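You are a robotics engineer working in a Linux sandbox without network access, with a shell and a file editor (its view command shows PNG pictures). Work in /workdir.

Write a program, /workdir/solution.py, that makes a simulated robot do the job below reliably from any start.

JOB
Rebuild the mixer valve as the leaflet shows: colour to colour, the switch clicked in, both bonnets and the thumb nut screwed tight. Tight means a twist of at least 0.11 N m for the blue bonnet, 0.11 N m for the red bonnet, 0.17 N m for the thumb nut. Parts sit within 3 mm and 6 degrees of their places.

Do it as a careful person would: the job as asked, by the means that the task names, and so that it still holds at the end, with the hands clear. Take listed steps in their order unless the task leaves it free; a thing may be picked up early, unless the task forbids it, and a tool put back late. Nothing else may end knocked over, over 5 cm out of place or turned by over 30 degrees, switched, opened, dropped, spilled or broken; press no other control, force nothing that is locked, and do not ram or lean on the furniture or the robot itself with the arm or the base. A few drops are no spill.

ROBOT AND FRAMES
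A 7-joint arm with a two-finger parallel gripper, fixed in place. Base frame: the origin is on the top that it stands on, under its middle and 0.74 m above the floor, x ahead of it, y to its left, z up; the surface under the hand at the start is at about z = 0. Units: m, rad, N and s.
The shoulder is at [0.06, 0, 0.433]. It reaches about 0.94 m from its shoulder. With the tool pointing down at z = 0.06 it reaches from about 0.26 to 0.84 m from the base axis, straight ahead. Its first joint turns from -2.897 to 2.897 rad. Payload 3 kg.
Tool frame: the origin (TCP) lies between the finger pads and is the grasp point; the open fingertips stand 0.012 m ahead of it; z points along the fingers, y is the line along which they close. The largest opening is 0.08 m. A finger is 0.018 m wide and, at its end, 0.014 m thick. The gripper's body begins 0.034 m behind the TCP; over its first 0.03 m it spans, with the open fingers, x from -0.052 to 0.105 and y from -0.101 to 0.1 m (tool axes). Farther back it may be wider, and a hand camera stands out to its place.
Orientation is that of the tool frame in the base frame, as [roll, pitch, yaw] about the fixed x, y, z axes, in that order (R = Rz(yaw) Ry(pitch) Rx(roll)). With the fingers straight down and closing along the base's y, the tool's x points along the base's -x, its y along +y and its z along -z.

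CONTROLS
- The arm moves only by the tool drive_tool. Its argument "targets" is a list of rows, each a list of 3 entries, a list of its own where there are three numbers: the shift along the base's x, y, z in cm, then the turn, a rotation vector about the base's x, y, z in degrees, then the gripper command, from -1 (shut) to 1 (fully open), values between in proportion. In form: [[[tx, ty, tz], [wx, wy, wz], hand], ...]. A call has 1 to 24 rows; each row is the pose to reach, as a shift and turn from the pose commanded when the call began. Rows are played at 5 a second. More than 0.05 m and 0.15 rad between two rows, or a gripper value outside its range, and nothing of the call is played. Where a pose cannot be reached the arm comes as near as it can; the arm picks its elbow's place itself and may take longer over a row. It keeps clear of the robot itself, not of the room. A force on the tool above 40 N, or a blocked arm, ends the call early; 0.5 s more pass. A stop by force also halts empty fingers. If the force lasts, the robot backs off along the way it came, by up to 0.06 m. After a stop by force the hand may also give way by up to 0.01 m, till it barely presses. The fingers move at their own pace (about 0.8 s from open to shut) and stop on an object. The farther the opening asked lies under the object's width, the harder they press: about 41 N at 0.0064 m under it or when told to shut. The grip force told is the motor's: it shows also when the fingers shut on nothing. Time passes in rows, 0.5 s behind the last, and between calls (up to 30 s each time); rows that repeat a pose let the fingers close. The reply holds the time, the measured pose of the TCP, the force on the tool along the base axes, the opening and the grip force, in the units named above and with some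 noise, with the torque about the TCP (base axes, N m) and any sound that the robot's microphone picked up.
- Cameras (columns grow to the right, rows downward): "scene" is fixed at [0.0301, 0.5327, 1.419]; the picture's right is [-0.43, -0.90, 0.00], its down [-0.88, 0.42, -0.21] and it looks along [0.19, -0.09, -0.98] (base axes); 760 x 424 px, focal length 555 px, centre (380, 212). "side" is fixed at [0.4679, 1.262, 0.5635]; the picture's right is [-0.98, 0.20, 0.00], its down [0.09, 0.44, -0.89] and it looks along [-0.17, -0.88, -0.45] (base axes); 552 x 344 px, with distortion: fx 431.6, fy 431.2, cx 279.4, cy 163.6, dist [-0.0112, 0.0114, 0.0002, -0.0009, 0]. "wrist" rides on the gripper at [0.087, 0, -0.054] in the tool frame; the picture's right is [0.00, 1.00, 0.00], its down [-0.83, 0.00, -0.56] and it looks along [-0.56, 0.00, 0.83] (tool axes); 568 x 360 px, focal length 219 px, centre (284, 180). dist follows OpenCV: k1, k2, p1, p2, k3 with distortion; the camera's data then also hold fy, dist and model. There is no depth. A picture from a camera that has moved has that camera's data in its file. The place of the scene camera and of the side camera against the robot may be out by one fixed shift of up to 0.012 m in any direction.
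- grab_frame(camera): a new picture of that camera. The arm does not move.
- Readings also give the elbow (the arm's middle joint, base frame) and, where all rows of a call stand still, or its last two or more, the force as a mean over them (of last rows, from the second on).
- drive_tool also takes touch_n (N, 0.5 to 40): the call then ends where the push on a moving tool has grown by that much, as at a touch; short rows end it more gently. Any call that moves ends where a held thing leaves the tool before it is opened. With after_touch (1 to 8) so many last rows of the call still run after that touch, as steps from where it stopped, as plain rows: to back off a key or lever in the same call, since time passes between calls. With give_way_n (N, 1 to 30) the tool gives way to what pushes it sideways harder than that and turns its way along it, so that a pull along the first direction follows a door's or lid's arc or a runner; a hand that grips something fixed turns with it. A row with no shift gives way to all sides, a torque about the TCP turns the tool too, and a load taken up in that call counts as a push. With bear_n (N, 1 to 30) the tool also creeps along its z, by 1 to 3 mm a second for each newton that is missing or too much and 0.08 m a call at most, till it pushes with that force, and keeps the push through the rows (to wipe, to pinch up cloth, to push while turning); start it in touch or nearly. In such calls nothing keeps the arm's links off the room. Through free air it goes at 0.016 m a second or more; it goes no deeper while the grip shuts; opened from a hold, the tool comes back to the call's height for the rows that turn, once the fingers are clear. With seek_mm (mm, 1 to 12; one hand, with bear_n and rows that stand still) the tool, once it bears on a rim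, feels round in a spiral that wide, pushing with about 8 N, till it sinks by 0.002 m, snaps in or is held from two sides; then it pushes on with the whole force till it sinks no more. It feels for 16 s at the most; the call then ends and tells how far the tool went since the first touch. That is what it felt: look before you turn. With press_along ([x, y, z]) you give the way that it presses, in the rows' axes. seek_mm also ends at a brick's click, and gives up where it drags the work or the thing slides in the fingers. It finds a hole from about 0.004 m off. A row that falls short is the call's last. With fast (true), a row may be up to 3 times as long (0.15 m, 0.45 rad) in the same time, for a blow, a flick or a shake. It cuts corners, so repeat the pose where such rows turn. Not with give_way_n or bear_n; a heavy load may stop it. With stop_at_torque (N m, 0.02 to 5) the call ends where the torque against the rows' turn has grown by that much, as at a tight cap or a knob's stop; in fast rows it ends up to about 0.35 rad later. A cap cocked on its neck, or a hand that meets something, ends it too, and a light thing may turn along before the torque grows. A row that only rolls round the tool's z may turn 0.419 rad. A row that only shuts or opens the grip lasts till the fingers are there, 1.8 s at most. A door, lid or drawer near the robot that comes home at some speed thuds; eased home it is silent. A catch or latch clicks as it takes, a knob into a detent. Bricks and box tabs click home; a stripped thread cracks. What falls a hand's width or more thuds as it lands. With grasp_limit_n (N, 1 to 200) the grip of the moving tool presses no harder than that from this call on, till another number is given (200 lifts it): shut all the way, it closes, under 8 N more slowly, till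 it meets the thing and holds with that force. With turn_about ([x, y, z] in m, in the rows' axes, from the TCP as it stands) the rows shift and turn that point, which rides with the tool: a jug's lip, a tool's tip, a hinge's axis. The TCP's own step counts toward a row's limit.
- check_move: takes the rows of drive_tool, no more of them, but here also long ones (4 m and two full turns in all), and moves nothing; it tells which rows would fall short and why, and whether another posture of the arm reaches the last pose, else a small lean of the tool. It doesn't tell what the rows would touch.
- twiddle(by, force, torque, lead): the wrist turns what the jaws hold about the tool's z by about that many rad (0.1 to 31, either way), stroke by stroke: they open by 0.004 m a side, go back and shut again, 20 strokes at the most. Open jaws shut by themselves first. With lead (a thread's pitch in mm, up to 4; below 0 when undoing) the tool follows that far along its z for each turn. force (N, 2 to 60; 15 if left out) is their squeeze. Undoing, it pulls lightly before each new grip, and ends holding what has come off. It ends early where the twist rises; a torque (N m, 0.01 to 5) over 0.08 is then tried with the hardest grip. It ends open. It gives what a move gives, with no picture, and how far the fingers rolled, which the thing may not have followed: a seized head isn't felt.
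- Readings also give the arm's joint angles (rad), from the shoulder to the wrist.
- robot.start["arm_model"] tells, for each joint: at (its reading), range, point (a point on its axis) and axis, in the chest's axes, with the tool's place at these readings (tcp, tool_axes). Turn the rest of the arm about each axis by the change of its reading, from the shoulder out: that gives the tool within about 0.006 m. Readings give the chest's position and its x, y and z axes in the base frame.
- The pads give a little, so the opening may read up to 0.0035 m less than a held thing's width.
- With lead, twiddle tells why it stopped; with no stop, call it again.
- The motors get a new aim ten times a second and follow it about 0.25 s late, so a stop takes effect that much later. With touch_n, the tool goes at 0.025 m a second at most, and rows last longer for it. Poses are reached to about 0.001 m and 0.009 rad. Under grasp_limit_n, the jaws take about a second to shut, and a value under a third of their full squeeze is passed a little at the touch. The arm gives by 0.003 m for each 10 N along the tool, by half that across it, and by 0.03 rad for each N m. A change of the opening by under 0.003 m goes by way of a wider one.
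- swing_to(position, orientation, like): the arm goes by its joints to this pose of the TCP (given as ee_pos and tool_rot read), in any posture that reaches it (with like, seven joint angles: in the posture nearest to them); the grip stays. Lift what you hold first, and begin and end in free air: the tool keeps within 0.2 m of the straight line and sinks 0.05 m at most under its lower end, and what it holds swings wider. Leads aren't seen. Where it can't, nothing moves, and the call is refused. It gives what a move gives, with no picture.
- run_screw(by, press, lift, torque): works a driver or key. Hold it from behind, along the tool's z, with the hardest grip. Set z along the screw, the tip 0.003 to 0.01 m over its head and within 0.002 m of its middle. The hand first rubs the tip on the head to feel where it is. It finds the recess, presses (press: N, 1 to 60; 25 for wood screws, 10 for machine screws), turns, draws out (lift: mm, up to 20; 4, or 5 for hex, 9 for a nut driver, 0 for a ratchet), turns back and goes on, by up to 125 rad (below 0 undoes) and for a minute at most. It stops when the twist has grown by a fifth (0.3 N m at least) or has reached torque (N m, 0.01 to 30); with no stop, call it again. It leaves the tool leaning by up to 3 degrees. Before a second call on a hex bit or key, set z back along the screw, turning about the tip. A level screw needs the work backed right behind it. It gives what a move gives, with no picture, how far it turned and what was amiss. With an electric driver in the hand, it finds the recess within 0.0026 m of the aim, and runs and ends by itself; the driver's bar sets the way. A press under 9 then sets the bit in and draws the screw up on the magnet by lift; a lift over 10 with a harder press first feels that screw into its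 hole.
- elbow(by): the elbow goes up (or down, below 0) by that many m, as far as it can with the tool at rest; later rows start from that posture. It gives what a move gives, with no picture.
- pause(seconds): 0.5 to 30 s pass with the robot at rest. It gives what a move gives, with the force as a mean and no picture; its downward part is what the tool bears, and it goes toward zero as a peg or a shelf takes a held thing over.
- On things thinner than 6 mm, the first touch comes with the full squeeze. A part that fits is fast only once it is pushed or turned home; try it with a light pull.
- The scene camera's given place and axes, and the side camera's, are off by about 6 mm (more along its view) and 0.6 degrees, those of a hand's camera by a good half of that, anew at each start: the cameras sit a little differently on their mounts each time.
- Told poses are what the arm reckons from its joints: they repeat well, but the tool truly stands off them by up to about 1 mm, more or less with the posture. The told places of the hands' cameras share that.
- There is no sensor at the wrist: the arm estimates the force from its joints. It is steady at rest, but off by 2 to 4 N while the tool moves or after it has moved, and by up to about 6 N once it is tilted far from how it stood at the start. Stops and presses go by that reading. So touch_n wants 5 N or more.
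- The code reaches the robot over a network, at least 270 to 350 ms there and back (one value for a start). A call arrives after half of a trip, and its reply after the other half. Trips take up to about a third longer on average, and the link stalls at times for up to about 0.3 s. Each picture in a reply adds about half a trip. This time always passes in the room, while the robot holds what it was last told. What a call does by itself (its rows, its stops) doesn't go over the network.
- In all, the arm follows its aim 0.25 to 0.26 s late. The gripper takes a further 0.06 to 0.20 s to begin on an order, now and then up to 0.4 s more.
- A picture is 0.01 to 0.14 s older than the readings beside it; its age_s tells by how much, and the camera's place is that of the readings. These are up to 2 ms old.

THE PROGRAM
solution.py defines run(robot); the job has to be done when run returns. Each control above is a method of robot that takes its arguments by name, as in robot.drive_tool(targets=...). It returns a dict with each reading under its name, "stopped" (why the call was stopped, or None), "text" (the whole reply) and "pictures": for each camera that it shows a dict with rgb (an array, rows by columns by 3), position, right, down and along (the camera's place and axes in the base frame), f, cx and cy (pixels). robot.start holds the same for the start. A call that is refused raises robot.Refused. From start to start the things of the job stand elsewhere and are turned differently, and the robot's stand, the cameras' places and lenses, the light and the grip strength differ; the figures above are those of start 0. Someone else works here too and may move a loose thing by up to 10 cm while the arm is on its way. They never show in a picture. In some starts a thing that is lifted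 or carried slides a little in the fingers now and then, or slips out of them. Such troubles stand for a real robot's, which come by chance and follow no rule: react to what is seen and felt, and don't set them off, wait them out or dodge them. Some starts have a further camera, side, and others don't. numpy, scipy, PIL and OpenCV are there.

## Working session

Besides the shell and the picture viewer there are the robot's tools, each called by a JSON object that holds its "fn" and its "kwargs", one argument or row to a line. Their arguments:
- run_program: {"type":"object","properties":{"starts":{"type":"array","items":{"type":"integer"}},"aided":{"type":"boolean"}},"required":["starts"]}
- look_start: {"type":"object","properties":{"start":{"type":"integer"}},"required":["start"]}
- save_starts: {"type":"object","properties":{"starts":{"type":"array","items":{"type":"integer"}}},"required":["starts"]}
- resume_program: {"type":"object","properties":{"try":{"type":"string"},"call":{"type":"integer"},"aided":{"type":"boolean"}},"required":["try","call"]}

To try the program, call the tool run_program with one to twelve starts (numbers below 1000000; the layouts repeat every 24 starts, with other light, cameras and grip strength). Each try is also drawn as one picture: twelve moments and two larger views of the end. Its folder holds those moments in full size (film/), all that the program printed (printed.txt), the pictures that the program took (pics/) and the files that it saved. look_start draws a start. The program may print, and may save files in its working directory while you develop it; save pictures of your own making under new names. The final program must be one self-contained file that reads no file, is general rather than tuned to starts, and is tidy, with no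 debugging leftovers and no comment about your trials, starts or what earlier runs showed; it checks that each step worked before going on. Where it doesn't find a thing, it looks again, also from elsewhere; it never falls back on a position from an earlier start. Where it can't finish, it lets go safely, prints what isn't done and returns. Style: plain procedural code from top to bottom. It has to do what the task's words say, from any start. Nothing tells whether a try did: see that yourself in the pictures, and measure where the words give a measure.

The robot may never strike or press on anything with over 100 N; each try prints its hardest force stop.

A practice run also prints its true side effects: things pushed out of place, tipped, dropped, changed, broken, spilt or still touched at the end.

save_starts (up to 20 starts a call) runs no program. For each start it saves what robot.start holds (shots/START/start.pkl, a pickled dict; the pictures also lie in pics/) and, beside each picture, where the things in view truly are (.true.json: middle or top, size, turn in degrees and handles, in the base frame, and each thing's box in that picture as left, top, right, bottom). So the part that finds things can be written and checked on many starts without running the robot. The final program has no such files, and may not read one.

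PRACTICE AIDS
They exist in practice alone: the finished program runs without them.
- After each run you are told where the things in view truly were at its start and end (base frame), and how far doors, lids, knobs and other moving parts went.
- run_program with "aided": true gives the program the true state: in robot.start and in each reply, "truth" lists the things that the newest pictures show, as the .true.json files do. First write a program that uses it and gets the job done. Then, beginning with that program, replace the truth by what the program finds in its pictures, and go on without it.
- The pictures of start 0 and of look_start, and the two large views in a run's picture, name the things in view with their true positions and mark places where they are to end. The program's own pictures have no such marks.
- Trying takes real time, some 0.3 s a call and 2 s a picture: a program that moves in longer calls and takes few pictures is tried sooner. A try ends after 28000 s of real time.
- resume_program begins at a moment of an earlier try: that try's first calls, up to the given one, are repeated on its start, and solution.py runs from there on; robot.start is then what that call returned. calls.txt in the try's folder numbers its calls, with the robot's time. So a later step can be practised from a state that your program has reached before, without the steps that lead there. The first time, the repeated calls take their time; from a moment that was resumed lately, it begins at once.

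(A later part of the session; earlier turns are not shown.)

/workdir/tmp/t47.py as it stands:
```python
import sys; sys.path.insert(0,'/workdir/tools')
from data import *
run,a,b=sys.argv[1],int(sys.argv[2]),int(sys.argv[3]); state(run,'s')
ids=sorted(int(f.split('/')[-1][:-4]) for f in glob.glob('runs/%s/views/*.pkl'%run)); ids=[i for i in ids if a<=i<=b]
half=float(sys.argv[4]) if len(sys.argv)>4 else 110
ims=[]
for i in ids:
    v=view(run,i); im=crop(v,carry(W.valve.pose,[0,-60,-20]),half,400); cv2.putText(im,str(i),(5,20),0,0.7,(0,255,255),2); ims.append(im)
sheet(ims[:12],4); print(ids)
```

{"fn": "run_program", "kwargs": {
  "starts": [89,90,91,92,93,94,95,96],
  "aided": true
}}

```text
start 89: the program ran to its end; ended at 1668 s after 764 calls; force stops 0; side effects: valve coil red on the floor; picture: runs/039_start89/film.png
truly, at the start (base frame, m): ceramic sleeve middle [0.647, 0.136, 0.015], turned -172.0 degrees; white piston middle [0.736, 0.166, 0.009], turned -169.0 degrees; flow spring middle [0.697, 0.206, 0.009], turned -163.0 degrees; steel core middle [0.738, -0.007, 0.015], turned 165.0 degrees; brass tube middle [0.689, -0.021, 0.019], turned -148.0 degrees; blue coil middle [0.593, 0.01, 0.016], turned 153.0 degrees; ceramic sleeve middle [0.333, 0.125, 0.015], turned 146.0 degrees; white piston middle [0.263, 0.021, 0.009], turned 142.0 degrees; flow spring middle [0.225, 0.238, 0.009], turned -169.0 degrees; steel core middle [0.318, -0.07, 0.015], turned 152.0 degrees; brass tube middle [0.181, 0.031, 0.019], turned -143.0 degrees; red coil middle [0.318, -0.014, 0.016], turned -147.0 degrees; steel yoke middle [0.675, -0.097, 0.009], turned 152.0 degrees; cola tile middle [0.239, -0.117, 0.014], turned -162.0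 degrees; blue bonnet middle [0.599, 0.091, 0.02], turned -173.0 degrees; red bonnet middle [0.377, 0.025, 0.02], turned -173.0 degrees
truly, at the end (base frame, m): ceramic sleeve middle [0.484, 0.03, 0.105], turned -163.0 degrees; white piston middle [0.483, 0.03, 0.099], turned 162.0 degrees; flow spring middle [0.483, 0.03, 0.117], turned 134.0 degrees; steel core middle [0.481, -0.028, 0.105], turned 165.0 degrees; brass tube middle [0.481, -0.028, 0.117], turned -119.0 degrees; blue coil middle [0.667, 0.047, 0.016], turned 175.0 degrees; ceramic sleeve middle [0.517, 0.072, 0.105], turned 86.0 degrees; white piston middle [0.517, 0.072, 0.099], turned -116.0 degrees; flow spring middle [0.518, 0.072, 0.117], turned 130.0 degrees; steel core middle [0.519, -0.028, 0.105], turned -127.0 degrees; brass tube middle [0.519, -0.029, 0.117], turned -165.0 degrees; red coil middle [0.376, 0.175, -0.724], turned 31.0 degrees; steel yoke middle [0.675, -0.097, 0.009], turned 152.0 degrees; cola tile middle [0.239, -0.117, 0.014], turned -162.0 degrees; blue bonnet middle [0.517, 0.072, 0.113], turned 22.0 degrees; red bonnet middle [0.483, 0.03, 0.113], turned 83.0 degrees
Trouble: dropped
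Trouble: the spring was not between the fingers
Trouble: dropped
Trouble: the red coil slipped out of the fingers
Trouble: the red coil slipped out of the fingers
dead end the red coil is not to be found

start 90: the program ran to its end; ended at 554 s after 256 calls; force stops 0; side effects: none; picture: runs/039_start90/film.png
truly, at the start (base frame, m): ceramic sleeve middle [0.395, 0.459, 0.015], turned -165.0 degrees; white piston middle [0.407, 0.53, 0.009], turned -127.0 degrees; flow spring middle [0.564, 0.65, 0.009], turned -142.0 degrees; steel core middle [0.468, 0.568, 0.015], turned -168.0 degrees; brass tube middle [0.589, 0.449, 0.019], turned -137.0 degrees; blue coil middle [0.603, 0.338, 0.016], turned -152.0 degrees; ceramic sleeve middle [0.343, 0.326, 0.015], turned -116.0 degrees; white piston middle [0.207, 0.269, 0.009], turned -173.0 degrees; flow spring middle [0.203, 0.197, 0.009], turned -115.0 degrees; steel core middle [0.29, 0.361, 0.015], turned -114.0 degrees; brass tube middle [0.251, 0.249, 0.019], turned -147.0 degrees; red coil middle [0.422, 0.235, 0.016], turned -158.0 degrees; steel yoke middle [0.669, 0.47, 0.009], turned -150.0 degrees; cola tile middle [0.356, 0.105, 0.014], turned -99.0 degrees; blue bonnet middle [0.499, 0.43, 0.02], turned -156.0 degrees; red bonnet middle [0.314, 0.259, 0.02], turned -117.0 degrees
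truly, at the end (base frame, m): ceramic sleeve middle [0.42, 0.381, 0.105], turned 153.0 degrees; white piston middle [0.407, 0.53, 0.009], turned -127.0 degrees; flow spring middle [0.564, 0.65, 0.009], turned -142.0 degrees; steel core middle [0.468, 0.568, 0.015], turned -168.0 degrees; brass tube middle [0.589, 0.449, 0.019], turned -137.0 degrees; blue coil middle [0.603, 0.338, 0.016], turned -152.0 degrees; ceramic sleeve middle [0.225, 0.362, 0.015], turned -161.0 degrees; white piston middle [0.207, 0.269, 0.009], turned -173.0 degrees; flow spring middle [0.203, 0.197, 0.009], turned -115.0 degrees; steel core middle [0.29, 0.361, 0.015], turned -114.0 degrees; brass tube middle [0.251, 0.249, 0.019], turned -147.0 degrees; red coil middle [0.428, 0.139, 0.016], turned -91.0 degrees; steel yoke middle [0.669, 0.47, 0.009], turned -150.0 degrees; cola tile middle [0.356, 0.105, 0.014], turned -99.0 degrees; blue bonnet middle [0.499, 0.43, 0.02], turned -156.0 degrees; red bonnet middle [0.314, 0.259, 0.02], turned -117.0 degrees
Trouble: the sleeve is no longer where it was
Trouble: dropped
dead end the sleeve is not to be found

start 91: the program ran to its end; ended at 758 s after 296 calls; force stops 0; side effects: none; picture: runs/039_start91/film.png
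truly, at the start (base frame, m): ceramic sleeve middle [0.509, -0.373, 0.015], turned 109.0 degrees; white piston middle [0.551, -0.429, 0.009], turned 174.0 degrees; flow spring middle [0.587, -0.441, 0.009], turned 103.0 degrees; steel core middle [0.445, -0.464, 0.015], turned 133.0 degrees; brass tube middle [0.643, -0.434, 0.019], turned 131.0 degrees; blue coil middle [0.44, -0.37, 0.016], turned 137.0 degrees; ceramic sleeve middle [0.454, -0.151, 0.015], turned 119.0 degrees; white piston middle [0.161, -0.123, 0.009], turned 98.0 degrees; flow spring middle [0.324, -0.067, 0.009], turned 131.0 degrees; steel core middle [0.251, -0.294, 0.015], turned 102.0 degrees; brass tube middle [0.253, -0.083, 0.019], turned 159.0 degrees; red coil middle [0.182, -0.304, 0.016], turned 120.0 degrees; steel yoke middle [0.519, -0.525, 0.009], turned 139.0 degrees; cola tile middle [0.19, -0.098, 0.014], turned 148.0 degrees; blue bonnet middle [0.542, -0.302, 0.02], turned 141.0 degrees; red bonnet middle [0.358, -0.25, 0.02], turned 123.0 degrees
truly, at the end (base frame, m): ceramic sleeve middle [0.417, -0.315, 0.105], turned 94.0 degrees; white piston middle [0.363, -0.321, 0.099], turned -141.0 degrees; flow spring middle [0.415, -0.358, 0.009], turned 92.0 degrees; steel core middle [0.445, -0.464, 0.015], turned 133.0 degrees; brass tube middle [0.643, -0.434, 0.019], turned 131.0 degrees; blue coil middle [0.493, -0.427, 0.016], turned 115.0 degrees; ceramic sleeve middle [0.363, -0.321, 0.105], turned 104.0 degrees; white piston middle [0.416, -0.315, 0.099], turned -160.0 degrees; flow spring middle [0.363, -0.32, 0.117], turned 57.0 degrees; steel core middle [0.251, -0.294, 0.015], turned 102.0 degrees; brass tube middle [0.253, -0.083, 0.019], turned 159.0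 degrees; red coil middle [0.182, -0.304, 0.016], turned 120.0 degrees; steel yoke middle [0.519, -0.525, 0.009], turned 139.0 degrees; cola tile middle [0.19, -0.098, 0.014], turned 148.0 degrees; blue bonnet middle [0.542, -0.302, 0.02], turned 141.0 degrees; red bonnet middle [0.6, -0.363, 0.02], turned 56.0 degrees
Trouble: the switch was not between the fingers
Trouble: dropped
Trouble: the spring can't be reached
Trouble: the spring can't be reached
Trouble: the spring can't be reached
Trouble: the spring can't be reached
Trouble: the spring can't be reached
Trouble: the spring can't be reached
dead end one step went wrong again and again

start 92: the program ran to its end; ended at 1241 s after 575 calls; force stops 0; side effects: none; picture: runs/039_start92/film.png
truly, at the start (base frame, m): ceramic sleeve middle [0.444, 0.117, 0.015], turned -6.0 degrees; white piston middle [0.316, -0.09, 0.009], turned -12.0 degrees; flow spring middle [0.199, -0.045, 0.009], turned 2.0 degrees; steel core middle [0.254, 0.108, 0.015], turned 32.0 degrees; brass tube middle [0.265, 0.227, 0.019], turned 31.0 degrees; blue coil middle [0.395, 0.21, 0.016], turned -11.0 degrees; ceramic sleeve middle [0.67, 0.043, 0.015], turned 9.0 degrees; white piston middle [0.761, 0.022, 0.009], turned 2.0 degrees; flow spring middle [0.716, -0.013, 0.009], turned 0.0 degrees; steel core middle [0.73, 0.059, 0.015], turned 12.0 degrees; brass tube middle [0.79, 0.221, 0.019], turned -22.0 degrees; red coil middle [0.607, 0.199, 0.016], turned -17.0 degrees; steel yoke middle [0.277, 0.055, 0.009], turned -7.0 degrees; cola tile middle [0.755, 0.1, 0.014], turned -11.0 degrees; blue bonnet middle [0.371, 0.124, 0.02], turned -8.0 degrees; red bonnet middle [0.583, 0.114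, 0.02], turned 14.0 degrees
truly, at the end (base frame, m): white piston middle [0.517, 0.119, 0.099], turned -46.0 degrees; flow spring middle [0.483, 0.078, 0.117], turned 120.0 degrees; steel core middle [0.568, 0.162, 0.009], turned 64.0 degrees; brass tube middle [0.265, 0.227, 0.019], turned 31.0 degrees; blue coil middle [0.395, 0.21, 0.016], turned -11.0 degrees; ceramic sleeve middle [0.482, 0.078, 0.105], turned 40.0 degrees; white piston middle [0.483, 0.078, 0.099], turned -49.0 degrees; flow spring middle [0.518, 0.12, 0.117], turned 31.0 degrees; steel core middle [0.519, 0.178, 0.105], turned 102.0 degrees; brass tube middle [0.79, 0.221, 0.019], turned -22.0 degrees; red coil middle [0.607, 0.199, 0.016], turned -17.0 degrees; steel yoke middle [0.277, 0.055, 0.009], turned -7.0 degrees; cola tile middle [0.755, 0.1, 0.014], turned -11.0 degrees; blue bonnet middle [0.483, 0.078, 0.113], turned 25.0 degrees; red bonnet middle [0.517, 0.12, 0.113], turned 48.0 degrees; thumb nut middle [0.181, 0.192, 0.007], turned -22.0 degrees
Trouble: the sleeve is no longer where it was
Trouble: dropped
Trouble: the spring is no longer where it was
Trouble: dropped
dead end the core is not to be found

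start 93: the program ran to its end; ended at 1219 s after 547 calls; force stops 0; side effects: none; picture: runs/039_start93/film.png
truly, at the start (base frame, m): ceramic sleeve middle [0.256, -0.536, 0.015], turned 126.0 degrees; white piston middle [0.284, -0.629, 0.009], turned 79.0 degrees; flow spring middle [0.183, -0.733, 0.009], turned 60.0 degrees; steel core middle [0.224, -0.643, 0.015], turned 56.0 degrees; brass tube middle [0.325, -0.624, 0.019], turned 61.0 degrees; blue coil middle [0.097, -0.501, 0.016], turned 54.0 degrees; ceramic sleeve middle [0.353, -0.354, 0.015], turned 119.0 degrees; white piston middle [0.276, -0.279, 0.009], turned 124.0 degrees; flow spring middle [0.234, -0.103, 0.009], turned 80.0 degrees; steel core middle [0.263, -0.144, 0.015], turned 63.0 degrees; brass tube middle [0.146, -0.23, 0.019], turned 114.0 degrees; red coil middle [0.23, -0.328, 0.016], turned 62.0 degrees; steel yoke middle [0.138, -0.65, 0.009], turned 83.0 degrees; cola tile middle [0.202, -0.183, 0.014], turned 105.0 degrees; blue bonnet middle [0.161, -0.522, 0.02], turned 61.0 degrees; red bonnet middle [0.13, -0.284, 0.02], turned 78.0 degrees
truly, at the end (base frame, m): ceramic sleeve middle [0.221, -0.417, 0.105], turned 156.0 degrees; white piston middle [0.221, -0.417, 0.099], turned -46.0 degrees; flow spring middle [0.18, -0.383, 0.117], turned 90.0 degrees; steel core middle [0.122, -0.38, 0.105], turned 148.0 degrees; brass tube middle [0.197, -0.421, 0.098], turned -175.0 degrees; blue coil middle [0.097, -0.501, 0.016], turned 54.0 degrees; ceramic sleeve middle [0.18, -0.383, 0.105], turned 119.0 degrees; white piston middle [0.18, -0.382, 0.099], turned 94.0 degrees; flow spring middle [0.221, -0.417, 0.117], turned -160.0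 degrees; steel core middle [0.122, -0.42, 0.105], turned 33.0 degrees; brass tube middle [0.146, -0.23, 0.019], turned 114.0 degrees; red coil middle [0.348, -0.505, 0.016], turned 40.0 degrees; steel yoke middle [0.138, -0.65, 0.009], turned 83.0 degrees; cola tile middle [0.202, -0.183, 0.014], turned 105.0 degrees; blue bonnet middle [0.222, -0.417, 0.113], turned 96.0 degrees; red bonnet middle [0.18, -0.383, 0.113], turned 170.0 degrees
Trouble: dropped
Trouble: dropped
dead end the tube is not to be found

start 94: the program ran to its end; ended at 2008 s after 860 calls; force stops 0; side effects: none; picture: runs/039_start94/film.png
truly, at the start (base frame, m): ceramic sleeve middle [0.648, 0.182, 0.015], turned -160.0 degrees; white piston middle [0.761, 0.177, 0.009], turned 151.0 degrees; flow spring middle [0.706, 0.174, 0.009], turned 149.0 degrees; steel core middle [0.753, 0.047, 0.015], turned 163.0 degrees; brass tube middle [0.832, 0.018, 0.019], turned -158.0 degrees; blue coil middle [0.56, 0.089, 0.016], turned -165.0 degrees; ceramic sleeve middle [0.438, 0.08, 0.015], turned 171.0 degrees; white piston middle [0.374, 0.162, 0.009], turned 152.0 degrees; flow spring middle [0.315, 0.233, 0.009], turned -157.0 degrees; steel core middle [0.248, 0.126, 0.015], turned 176.0 degrees; brass tube middle [0.167, 0.046, 0.019], turned -174.0 degrees; red coil middle [0.468, -0.074, 0.016], turned 172.0 degrees; steel yoke middle [0.656, -0.122, 0.009], turned 178.0 degrees; cola tile middle [0.244, -0.081, 0.014], turned -176.0 degrees; blue bonnet middle [0.636, -0.018, 0.02], turned 158.0 degrees; red bonnet middle [0.362, 0.074, 0.02], turned 151.0 degrees
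truly, at the end (base frame, m): ceramic sleeve middle [0.517, 0.072, 0.105], turned 170.0 degrees; white piston middle [0.517, 0.072, 0.099], turned -128.0 degrees; flow spring middle [0.517, 0.072, 0.117], turned 177.0 degrees; steel core middle [0.481, -0.028, 0.105], turned 162.0 degrees; brass tube middle [0.481, -0.028, 0.117], turned -158.0 degrees; blue coil middle [0.52, -0.028, 0.114], turned -75.0 degrees; ceramic sleeve middle [0.483, 0.03, 0.105], turned 122.0 degrees; white piston middle [0.483, 0.03, 0.099], turned 93.0 degrees; flow spring middle [0.484, 0.03, 0.117], turned -157.0 degrees; steel core middle [0.52, -0.028, 0.105], turned -98.0 degrees; brass tube middle [0.52, -0.027, 0.117], turned 97.0 degrees; red coil middle [0.482, -0.028, 0.114], turned -97.0 degrees; steel yoke middle [0.5, -0.028, 0.126], turned 1.0 degrees; cola tile middle [0.501, 0.105, 0.104], turned 0.0 degrees; blue bonnet middle [0.517, 0.072, 0.113], turned -160.0 degrees; red bonnet middle [0.483, 0.03, 0.113], turned 121.0 degrees
Trouble: dropped
Trouble: dropped
Trouble: dropped
Trouble: the yoke slipped out of the fingers
Trouble: dropped
done True

start 95: the program ran to its end; ended at 2129 s after 847 calls; force stops 0; side effects: none; picture: runs/039_start95/film.png
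truly, at the start (base frame, m): ceramic sleeve middle [0.332, 0.518, 0.015], turned -170.0 degrees; white piston middle [0.377, 0.569, 0.009], turned -136.0 degrees; flow spring middle [0.447, 0.651, 0.009], turned -161.0 degrees; steel core middle [0.374, 0.63, 0.015], turned -111.0 degrees; brass tube middle [0.524, 0.566, 0.019], turned -149.0 degrees; blue coil middle [0.458, 0.455, 0.016], turned -138.0 degrees; ceramic sleeve middle [0.163, 0.312, 0.015], turned -125.0 degrees; white piston middle [0.194, 0.331, 0.009], turned -113.0 degrees; flow spring middle [0.074, 0.303, 0.009], turned -168.0 degrees; steel core middle [0.281, 0.221, 0.015], turned -142.0 degrees; brass tube middle [0.079, 0.228, 0.019], turned -130.0 degrees; red coil middle [0.262, 0.321, 0.016], turned -142.0 degrees; steel yoke middle [0.534, 0.498, 0.009], turned -162.0 degrees; cola tile middle [0.195, 0.068, 0.014], turned -101.0 degrees; blue bonnet middle [0.359, 0.444, 0.02], turned -132.0 degrees; red bonnet middle [0.222, 0.229, 0.02], turned -152.0 degrees
truly, at the end (base frame, m): ceramic sleeve middle [0.315, 0.417, 0.105], turned 61.0 degrees; white piston middle [0.315, 0.417, 0.099], turned -149.0 degrees; flow spring middle [0.32, 0.362, 0.117], turned -175.0 degrees; steel core middle [0.359, 0.32, 0.105], turned 87.0 degrees; brass tube middle [0.36, 0.32, 0.117], turned -130.0 degrees; blue coil middle [0.388, 0.348, 0.114], turned -154.0 degrees; ceramic sleeve middle [0.32, 0.362, 0.105], turned 135.0 degrees; white piston middle [0.32, 0.362, 0.099], turned -158.0 degrees; brass tube middle [0.388, 0.348, 0.117], turned -139.0 degrees; red coil middle [0.36, 0.32, 0.114], turned -157.0 degrees; steel yoke middle [0.374, 0.333, 0.126], turned -135.0 degrees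; cola tile middle [0.139, 0.494, 0.022], turned -54.0 degrees; blue bonnet middle [0.315, 0.416, 0.113], turned -143.0 degrees; red bonnet middle [0.32, 0.363, 0.113], turned 165.0 degrees; thumb nut middle [0.373, 0.334, 0.142], turned -153.0 degrees; micro switch middle [0.355, 0.383, 0.101], turned -135.0 degrees
Trouble: dropped
Trouble: the piston was not between the fingers
Trouble: dropped
Trouble: dropped
Trouble: dropped
Trouble: the tile can't be reached
Trouble: the tile can't be reached
Trouble: the tile can't be reached
Trouble: the tile can't be reached
Trouble: the tile can't be reached
dead end one step went wrong again and again

start 96: the program ran to its end; ended at 1233 s after 478 calls; force stops 0; side effects: none; picture: runs/039_start96/film.png
truly, at the start (base frame, m): ceramic sleeve middle [0.301, 0.427, 0.015], turned -117.0 degrees; white piston middle [0.533, 0.554, 0.009], turned -100.0 degrees; flow spring middle [0.543, 0.612, 0.009], turned -104.0 degrees; steel core middle [0.519, 0.367, 0.015], turned -145.0 degrees; brass tube middle [0.625, 0.456, 0.019], turned -106.0 degrees; blue coil middle [0.519, 0.29, 0.016], turned -161.0 degrees; ceramic sleeve middle [0.238, 0.389, 0.015], turned -104.0 degrees; white piston middle [0.165, 0.292, 0.009], turned -166.0 degrees; flow spring middle [0.059, 0.28, 0.009], turned -160.0 degrees; steel core middle [0.193, 0.382, 0.015], turned -135.0 degrees; brass tube middle [0.153, 0.21, 0.019], turned -132.0 degrees; red coil middle [0.478, 0.203, 0.016], turned -158.0 degrees; steel yoke middle [0.629, 0.378, 0.009], turned -145.0 degrees; cola tile middle [0.284, 0.05, 0.014], turned -133.0 degrees; blue bonnet middle [0.434, 0.453, 0.02], turned -151.0 degrees; red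 bonnet middle [0.298, 0.201, 0.02], turned -102.0 degrees
truly, at the end (base frame, m): ceramic sleeve middle [0.351, 0.381, 0.105], turned -99.0 degrees; white piston middle [0.35, 0.381, 0.099], turned -143.0 degrees; flow spring middle [0.35, 0.381, 0.117], turned -50.0 degrees; steel core middle [0.403, 0.316, 0.102], turned -100.0 degrees; brass tube middle [0.625, 0.456, 0.019], turned -106.0 degrees; blue coil middle [0.519, 0.29, 0.016], turned -161.0 degrees; ceramic sleeve middle [0.356, 0.327, 0.105], turned -149.0 degrees; white piston middle [0.355, 0.327, 0.099], turned 149.0 degrees; flow spring middle [0.356, 0.327, 0.117], turned -115.0 degrees; steel core middle [0.395, 0.284, 0.105], turned -150.0 degrees; brass tube middle [0.153, 0.21, 0.019], turned -132.0 degrees; red coil middle [0.526, 0.437, 0.016], turned 177.0 degrees; steel yoke middle [0.629, 0.378, 0.009], turned -145.0 degrees; cola tile middle [0.284, 0.05, 0.014], turned -133.0 degrees; blue bonnet middle [0.35, 0.381, 0.113], turned -131.0 degrees; red bonnet middle [0.356, 0.327, 0.113], turned -111.0 degrees
Trouble: the red coil was not between the fingers
Trouble: dropped
Trouble: the spring slipped out of the fingers
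Trouble: dropped
Trouble: the core can't be reached
Trouble: the core can't be reached
Trouble: the core can't be reached
Trouble: the core can't be reached
Trouble: the core can't be reached
Trouble: the core can't be reached
dead end one step went wrong again and again
```

```bash
cd /workdir; for s in 89 90 91 92 93 94 95 96; do echo "=== $s"; grep -E "DROP|slip at|found|restage|TROUBLE|DEAD|STEP" runs/039_start$s/dev.txt | awk '/DROP|slip at/{p=1} /STEP/{p=0} p' | sed -E 's/array//g; s/ +/ /g; s/knocked \[\] //; s/\( ?\[/[/g; s/\]\)/]/g' | cut -c1-150 | head -24; done
```

```text
=== 89
[139 268] DROP piston [ 5.83 -132.81 44.64]
[139 268] TROUBLE dropped
[161 304] found 120 [] missing ['piston'] [(98.9, 'piston', [492., 110., 6.], [ 1., -0., 0.])]
[175 333] found None [('piston', [494.29, 53.72, 96.45], [0.06, 1. , 0. ], 11.2)] missing [] [(11.2, 'piston', [494., 54., 96.], [0.06, 1. , 0. ]), (6
[175 333] restage piston [(2.3, -6.5, [-0.28, 0.25, 0.33, 2.68, -0.29, 0.1 , -3.25], [ 0.12, 0.06, -0.99], [-0.06, -1. , 0. ])]
[200 398] found 120 [('piston', [619.02, 173.95, 5.73], [0.14, 0.99, 0. ], 1.0)] missing [] [(1.0, 'piston', [619., 174., 6.], [0.14, 0.99, 0. ]), (18
[200 398] restage piston [(5.5, 5.6, [ 0.6 , 1.13, -0.04, 1.28, -0.59, 1.42, -0.55], [-0.11, -0.76, -0.64], [-0., 0., 1.])]
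[226 448] found 120 [('piston', [622.64, 181.61, 0.17], [0., 0., 1.], 0.8)] missing [] [(0.8, 'piston', [623., 182., 0.], [0., 0., 1.]), (119.8, 'pist
[354 760] DROP blue bonnet [ -46.69 -106.93 54.67]
[354 760] TROUBLE dropped
[369 785] found 120 [('blue bonnet', [615.67, 35.77, 16.46], [ 0.3 , 0.95, -0.08], 4.0)] missing [] [(4.0, 'blue bonnet', [616., 36., 16.], [ 0.3 , 0.
[369 785] restage blue bonnet [(9.3, 9.5, [ 0.1 , 0.69, 0. , 2.1 , -0. , 0.35, -2.74], [ 0., -0., -1.], [ 0.3 , 0.95, -0.08])]
[395 844] found 120 [('blue bonnet', [636.98, 137.63, 16.83], [-0.18, 0.98, -0.08], 4.1)] missing [] [(4.1, 'blue bonnet', [637., 138., 17.], [-0.18, 
[395 844] restage blue bonnet [(11.6, 7.9, [ 0.59, 0.97, -0.05, 1.61, -0.86, 1.15, -0.6 ], [ 0.14, -0.76, -0.64], [-0.02, 0.08, 1. ])]
[422 902] found 120 [('blue bonnet', [621.57, 180.49, 1.15], [0., 0., 1.], 4.4)] missing [] [(4.4, 'blue bonnet', [622., 180., 1.], [0., 0., 1.]), (7.
[582 1291] slip at [-46.17 -60.1 45.72] after 5.2 s
[582 1291] TROUBLE the red coil slipped out of the fingers
[604 1325] found 120 [] missing ['red coil'] []
[618 1356] found None [] missing ['red coil'] [(61.9, 'red coil', [481., 183., -0.], [0., 0., 1.]), (66.2, 'red coil', [526., 22., 106.], [-0.26, 0.96
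[633 1383] found 250 [('red coil', [465.18, 204.55, 14.99], [ 0.61, -0.79, 0. ], 1.6)] missing [] [(1.6, 'red coil', [465., 205., 15.], [ 0.61, -0.79,
[633 1383] restage red coil [(10.1, 7.8, [ 0.81, 0.67, -0.03, 2.25, -1.27, 0.91, -0.28], [ 0.47, -0.61, -0.64], [-0., 0., 1.])]
[642 1411] slip at [ -6.64 -210.59 -23.2 ] after 3.9 s
[642 1411] TROUBLE the red coil slipped out of the fingers
[660 1439] found 120 [] missing ['red coil'] [(118.0, 'red coil', [475., 274., 15.], [-0.05, -1. , 0. ]), (130.0, 'red coil', [475., 273., 15.], [-0.0
=== 90
[127 273] DROP sleeve [ -16.79 -100.35 25.01]
[127 273] TROUBLE dropped
[147 305] found 120 [] missing ['sleeve'] [(73.5, 'sleeve', [402., 380., 9.], [-0.67, 0.74, 0. ]), (192.8, 'sleeve', [385., 405., 9.], [ 0.73, -0.69, 
[160 332] found None [] missing ['sleeve'] [(54.4, 'sleeve', [436., 342., 99.], [-0.49, 0.87, 0. ]), (61.2, 'sleeve', [428., 371., 99.], [ 0.23, -0.97
[179 368] found 250 [] missing ['sleeve'] [(39.0, 'sleeve', [398., 374., 9.], [-0.64, 0.76, 0. ]), (62.8, 'sleeve', [375., 393., 10.], [ 0.61, -0.79, 
[208 435] found 600 [] missing ['sleeve'] [(75.9, 'sleeve', [255., 497., 9.], [ 0.7 , -0.72, 0. ]), (77.7, 'sleeve', [103., 300., 10.], [-0.73, 0.68, 
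[221 479] found None [] missing ['sleeve'] [(67.8, 'sleeve', [435., 307., 100.], [-0.73, -0.69, 0.03]), (86.2, 'sleeve', [435., 342., 99.], [-0.25, 0.
[253 537] found 220 [] missing ['sleeve'] [(70.1, 'sleeve', [382., 358., 10.], [-0.79, 0.61, 0. ]), (104.4, 'sleeve', [107., 386., 9.], [ 0.69, -0.72,
[253 537] DEAD END the sleeve is not to be found
=== 91
[242 499] DROP spring [-46.63 -68.92 44.71]
[242 499] TROUBLE dropped
[262 531] found 120 [('spring', [ 415.17, -357.89, -0.2 ], [0., 0., 1.], 2.3)] missing [] [(2.3, 'spring', [ 415., -358., -0.], [0., 0., 1.]), (56.9, 
=== 92
[149 296] DROP piston [ 38.77 -59.98 46. ]
[149 296] TROUBLE dropped
[171 330] found 120 [('piston', [576.16, 121.99, 5.97], [0.87, 0.5 , 0. ], 0.8)] missing [] [(0.8, 'piston', [576., 122., 6.], [0.87, 0.5 , 0. ]), (0.
[444 982] DROP core [ 22.37 -37.68 64.44]
[444 982] TROUBLE dropped
[466 1015] found 120 [] missing ['core'] [(65.8, 'core', [499., 224., 6.], [-1. , -0.08, 0. ]), (68.4, 'core', [485., 43., 6.], [-1. , 0.01, 0. ]), (7
[479 1041] found None [] missing ['core'] [(79.1, 'core', [498., 181., 96.], [0.52, 0.85, 0. ]), (82.6, 'core', [503., 174., 96.], [-0.74, -0.67, 0. ]
[498 1076] found 250 [] missing ['core'] [(64.0, 'core', [489., 221., 6.], [-1. , -0.05, 0. ]), (64.4, 'core', [489., 221., 6.], [-1. , -0.05, 0. ]), 
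[529 1137] found 600 [] missing ['core'] [(31.8, 'core', [ 221., -133., 6.], [1., 0., 0.]), (33.9, 'core', [ 220., -133., 6.], [1., 0., 0.]), (39.4, '
[543 1177] found None [] missing ['core'] [(58.6, 'core', [489., 145., 97.], [ 1. , -0.03, 0. ]), (62.8, 'core', [504., 172., 96.], [-0.73, -0.68, 0. 
[572 1226] found 220 [] missing ['core'] [(54.9, 'core', [481., 41., 5.], [ 1., -0., 0.]), (61.6, 'core', [477., 41., 5.], [1., 0., 0.]), (64.8, 'core
[572 1226] DEAD END the core is not to be found
=== 93
[141 274] DROP piston [ -68.81 -116.81 29.74]
[141 274] TROUBLE dropped
[158 305] found 120 [('piston', [ 238.72, -468.64, 6.08], [0.93, 0.36, 0. ], 0.8)] missing [] [(0.8, 'piston', [ 239., -469., 6.], [0.93, 0.36, 0. ]),
[158 305] restage piston [(5.9, 2.3, [-0.79, 0.9 , -0.11, 1.77, -0.64, 1.19, -0.44], [-0.78, -0.02, -0.62], [-0.93, -0.36, 0. ])]
[184 367] found 120 [('piston', [ 282.78, -550.73, 5.65], [0.96, 0.28, 0. ], 1.1)] missing [] [(1.1, 'piston', [ 283., -551., 6.], [0.96, 0.28, 0. ]),
[184 367] restage piston [(5.5, 4.5, [-0.2 , 1.18, -0.85, 1.8 , 0.48, 0.73, 1.7 ], [-0.49, -0.15, -0.86], [-0., 0., 1.])]
[209 421] found 120 [('piston', [ 288.29, -550.25, -0.34], [0., 0., 1.], 1.9)] missing [] [(1.9, 'piston', [ 288., -550., -0.], [0., 0., 1.]), (79.8, 
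[416 957] DROP tube [-19.95 -18.52 64.64]
[416 957] TROUBLE dropped
[439 991] found 120 [] missing ['tube'] [(76.2, 'tube', [ 255., -441., 8.], [0.04, 1. , 0. ]), (110.6, 'tube', [ 233., -384., 8.], [1. , 0.04, 0. ]), 
[453 1020] found None [] missing ['tube'] [(96.6, 'tube', [ 232., -387., 97.], [-0.99, 0.07, 0.08])]
[469 1050] found 250 [] missing ['tube'] [(77.1, 'tube', [ 231., -412., 9.], [ 0.96, -0.28, 0. ]), (81.3, 'tube', [ 255., -367., 8.], [ 0., -1., 0.]),
[501 1107] found 600 [] missing ['tube'] [(83.6, 'tube', [ 249., -450., 8.], [0.01, 1. , 0. ]), (88.5, 'tube', [ 255., -371., 9.], [-0.01, -1. , 0. ])
[514 1153] found None [] missing ['tube'] [(64.4, 'tube', [ 92., -381., 98.], [ 0.68, -0.73, 0. ])]
[544 1207] found 220 [] missing ['tube'] [(74.8, 'tube', [ 33., -201., 8.], [-1. , -0.01, 0. ]), (79.4, 'tube', [ 31., -196., 8.], [-0.97, -0.24, 0. ]
[544 1207] DEAD END the tube is not to be found
=== 94
[105 229] DROP switch [-41.74 -49.45 25.02]
[105 229] TROUBLE dropped
[126 260] found 120 [('switch', [689.84, 58.95, 5.84], [-0.99, -0.11, 0. ], 2.5), ('blue bonnet', [640.67, -25.44, -0.23], [0., 0., 1.], 0.6)] knocked
[126 260] restage switch [(5.6, 8.0, [ 0.05, 0.81, 0.04, 1.88, -0.06, 0.44, -3.11], [ 0.02, 0. , -1. ], [-0.99, -0.11, 0. ])]
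[150 313] found 120 [('switch', [706.06, 34.45, 6.07], [-1. , -0.1, 0. ], 2.4)] missing [] [(2.4, 'switch', [706., 34., 6.], [-1. , -0.1, 0. ])]
[150 313] restage switch [(3.8, 0.5, [-0.49, 0.92, 0.42, 1.85, -2.23, 0.15, 1.79], [ 0.51, 0.05, -0.86], [ 0., -0., 1.])]
[180 380] found 120 [('switch', [530.47, 180.88, -0.14], [0., 0., 1.], 0.5)] missing [] [(0.5, 'switch', [530., 181., -0.], [0., 0., 1.]), (2.2, 'swit
[421 952] DROP core [-33.84 -11.55 25.05]
[421 952] TROUBLE dropped
[445 989] found 120 [('core', [597.45, 44.18, 4.69], [-0.64, -0.77, 0. ], 9.6)] missing [] [(9.6, 'core', [597., 44., 5.], [-0.64, -0.77, 0. ]), (12.8
[445 989] restage core [(4.5, 3.5, [ 0.22, 0.96, -0.03, 1.54, -0.27, 1.24, -0.31], [-0.47, -0.38, -0.8 ], [-0.64, -0.77, 0. ])]
[468 1052] found 120 [('core', [663.12, 48.02, 5.61], [ 0.09, -1. , 0. ], 3.3)] missing [] [(3.3, 'core', [663., 48., 6.], [ 0.09, -1. , 0. ]), (5.2, 
[468 1052] restage core [(5.4, 6.3, [-0.15, 0.85, 0.06, 1.78, 0.73, 0.77, -2.36], [-0.04, 0.51, -0.86], [0., 0., 1.])]
[492 1095] found 120 [('core', [663.56, 17.76, 0.36], [0., 0., 1.], 1.8)] missing [] [(1.8, 'core', [664., 18., 0.], [0., 0., 1.]), (51.0, 'core', [52
[614 1325] DROP yoke [-19.37 3.78 74.79]
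[614 1325] TROUBLE dropped
[636 1361] found 120 [] missing ['yoke'] [(79.4, 'yoke', [495., 75., 16.], [-0., 0., -1.]), (85.8, 'yoke', [ 433., -150., 12.], [-0., -1., 0.]), (90.1
[649 1394] found None [] missing ['yoke'] [(74.5, 'yoke', [495., -33., 103.], [ 0.01, -1. , 0. ]), (87.8, 'yoke', [437., -77., 17.], [ 0., -0., -1.]),
[669 1445] found 250 [('yoke', [756.68, 10.83, 16.77], [ 0., 0., -1.], 2.2)] missing [] [(2.2, 'yoke', [757., 11., 17.], [ 0., 0., -1.]), (13.4, 'yoke
[669 1445] restage yoke [(5.5, 4.9, [ 0.45, 0.98, -0.44, 1.73, 1.78, 0.44, -1.81], [ 0.47, 0.21, -0.86], [-0.91, -0.42, -0. ])]
[678 1492] slip at [-242.23 -35.44 -12.43] after 3.1 s
[678 1492] TROUBLE the yoke slipped out of the fingers
[691 1515] found 120 [('yoke', [752.52, 2.17, 16.22], [ 0., 0., -1.], 1.5)] missing [] [(1.5, 'yoke', [753., 2., 16.], [ 0., 0., -1.]), (1.5, 'yoke', 
[691 1515] restage yoke [(5.0, 4.7, [ 0.43, 0.97, -0.46, 1.74, 1.75, 0.52, -1.89], [ 0.44, 0.26, -0.86], [-0.86, -0.5 , 0. ])]
=== 95
[102 226] DROP sleeve [ 1.29 -67.88 34.96]
[102 226] TROUBLE dropped
[123 259] found 120 [] missing ['sleeve'] [(86.4, 'sleeve', [269., 388., 9.], [-0.69, 0.73, 0. ]), (93.6, 'sleeve', [402., 305., 9.], [ 0.56, -0.83, 0
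[136 287] found None [('sleeve', [337.04, 405.02, 99.02], [-0.7 , -0.72, 0. ], 7.2)] missing [] [(7.2, 'sleeve', [337., 405., 99.], [-0.7 , -0.72, 0. 
[292 598] DROP spring [ 28.87 -72.49 46. ]
[292 598] TROUBLE dropped
[312 632] found 120 [] missing ['spring'] [(16.2, 'spring', [277., 438., 6.], [ 0.68, -0.73, 0. ]), (20.6, 'spring', [255., 416., 6.], [ 0.68, -0.74, 
[325 658] found None [] missing ['spring'] [(90.2, 'spring', [384., 352., 95.], [-0.33, -0.94, 0. ]), (95.1, 'spring', [359., 320., 95.], [ 0.96, -0.2
[343 689] found 250 [('spring', [ 80.19, 368.47, 4.96], [-0.63, 0.78, 0. ], 2.3)] missing [] [(2.3, 'spring', [ 80., 368., 5.], [-0.63, 0.78, 0. ]), (
[519 1174] DROP core [36.25 2.45 25.05]
[519 1174] TROUBLE dropped
[541 1208] found 120 [('core', [253.02, 377.58, 5.7 ], [-0.71, 0.7 , 0. ], 9.3)] missing [] [(9.3, 'core', [253., 378., 6.], [-0.71, 0.7 , 0. ]), (32.
[797 1884] DROP tile [ 37.89 -155.36 25.22]
[797 1884] TROUBLE dropped
[818 1917] found 120 [] missing ['tile'] [(42.1, 'tile', [288., 407., 4.], [-0.71, 0.7 , 0. ]), (46.6, 'tile', [287., 406., 4.], [-0.7 , 0.71, 0. ]), 
[832 1953] found None [('tile', [382.9 , 316.17, 117.77], [ 0., 0., -1.], 16.5)] missing [] [(16.5, 'tile', [383., 316., 118.], [ 0., 0., -1.]), (18.7
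[832 1953] TROUBLE the tile can't be reached
[835 1988] TROUBLE the tile can't be reached
[838 2024] TROUBLE the tile can't be reached
[841 2059] TROUBLE the tile can't be reached
[844 2094] TROUBLE the tile can't be reached
[844 2094] DEAD END one step went wrong again and again
=== 96
[106 240] DROP switch [-39.24 -58.46 25.22]
[106 240] TROUBLE dropped
[128 275] found 120 [('switch', [464.86, 398.25, 0.81], [0., 0., 1.], 1.5)] missing [] [(1.5, 'switch', [465., 398., 1.], [0., 0., 1.]), (3.6, 'switch
[128 275] restage switch [(8.3, 7.5, [ 0.75, 0.68, 0.03, 2.14, 0.17, 0.24, -3.24], [ 0.02, 0.1 , -0.99], [0., 0., 1.])]
[249 511] slip at [ -69.56 -150.29 8.58] after 4.2 s
[249 511] TROUBLE the spring slipped out of the fingers
[266 535] found 120 [('spring', [331.77, 513.47, -0.05], [0., 0., 1.], 7.1)] missing [] [(7.1, 'spring', [332., 513., -0.], [0., 0., 1.]), (79.5, 'spr
[406 930] DROP core [-20.81 6.7 65.57]
[406 930] TROUBLE dropped
[430 965] found 120 [] missing ['core'] [(79.7, 'core', [441., 263., 6.], [-0.72, -0.7 , 0. ]), (106.7, 'core', [309., 356., 6.], [-0.71, 0.71, 0. ])]
[443 988] found None [('core', [416.15, 306.81, 95.3 ], [-0.77, 0.63, 0. ], 10.4)] missing [] [(10.4, 'core', [416., 307., 95.], [-0.77, 0.63, 0. ]), 
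```

```bash
cd /workdir; grep -n -B22 -A3 DROP runs/039_start90/dev.txt | cut -c1-170; python3 tmp/t47.py 039_start90 128 160 90
```

```text
35-[100 225]   there switch [-0.82  0.44 -0.02] match 0.67 doubt 2.9
36-[103 230]   between [0.28 0.17 0.71] z -0.13 match 0.64
37-[104 232]   shut 11.2 39.9 [ 0.2 -0.7  0. ]
38-[105 232]   in hand [0.07 0.28 0.04] match 0.44 foot [ 0.27  0.28 24.12] axis [ 0.53 -0.  ]
39-[105 232]   plans [(0, 3.4, 4.1), (1, 3.0, 2.5)]
40-[105 232]   carry [ 89.  89.  89.  89.  89.  89. 169. 169. 169. 169. 169. 169. 169. 169. 169. 169. 179. 189. 189. 189. 189. 179. 137.]
41-[107 241]   carried [0.1  0.53 0.1 ] [-0.53  0.07  0.47 -0.03 -0.58  0.08  0.41]
42-[108 241]   in hand [-0.04 -0.   -0.91] match 0.46 foot [ 0.23  0.28 23.21] axis [ 0.53 -0.  ]
43-[108 241]   valve [ 0.31 -0.18 -0.24 -0.04] match 0.58
44-[110 246]   lower switch False [ 0.11 -0.03  2.6 ] [ 0.4 -1.   0.6]
45-[111 247]     ! snap 
46-[111 247]   click True -2.0 [-0.9 -1.8  2.9]
47-[114 250]   valve [ 0.18 -0.35 -0.31 -0.03] match 0.64
48-[114 250]   seat switch [ 0.    0.   -0.79  0.53 -3.03 -0.04] match 0.54
49-[115 252]   truth []
50-[115 252] == STEP 1 sleeve
51-[119 258]   there sleeve [ 0.23 -0.01 -0.01] match 0.71 doubt 1.7
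52-[122 263]   between [0.29 0.25 0.67] z -0.04 match 0.56
53-[123 265]   shut 18.0 40.1 [-0.1 -0.6  0.3]
54-[124 265]   in hand [-0.81  0.05 -0.05] match 0.51 foot [-0.6   0.05 28.72] axis [ 0.32 -0.  ]
55-[124 265]   plans [(3, 6.2, 8.9), (2, 6.2, 8.8), (6, 6.2, 8.7), (1, 6.2, 8.6)]
56-[124 265]   carry [ 94.  94.  94.  94.  94. 144. 144. 144. 144. 144. 144. 145. 145. 145.]
57:[127 273] DROP sleeve [ -16.79 -100.35   25.01]
58-[127 273] TROUBLE dropped
59-[147 305]   found 120 [] knocked [] missing ['sleeve'] [(73.5, 'sleeve', array([402., 380.,   9.]), array([-0.67,  0.74,  0.  ])), (192.8, 'sleeve', array([385., 405.,
60-[160 332]   found None [] knocked [] missing ['sleeve'] [(54.4, 'sleeve', array([436., 342.,  99.]), array([-0.49,  0.87,  0.  ])), (61.2, 'sleeve', array([428., 371.,
[132, 134, 136, 138, 140, 142, 145, 147, 150, 152, 154, 156, 158, 160]
```

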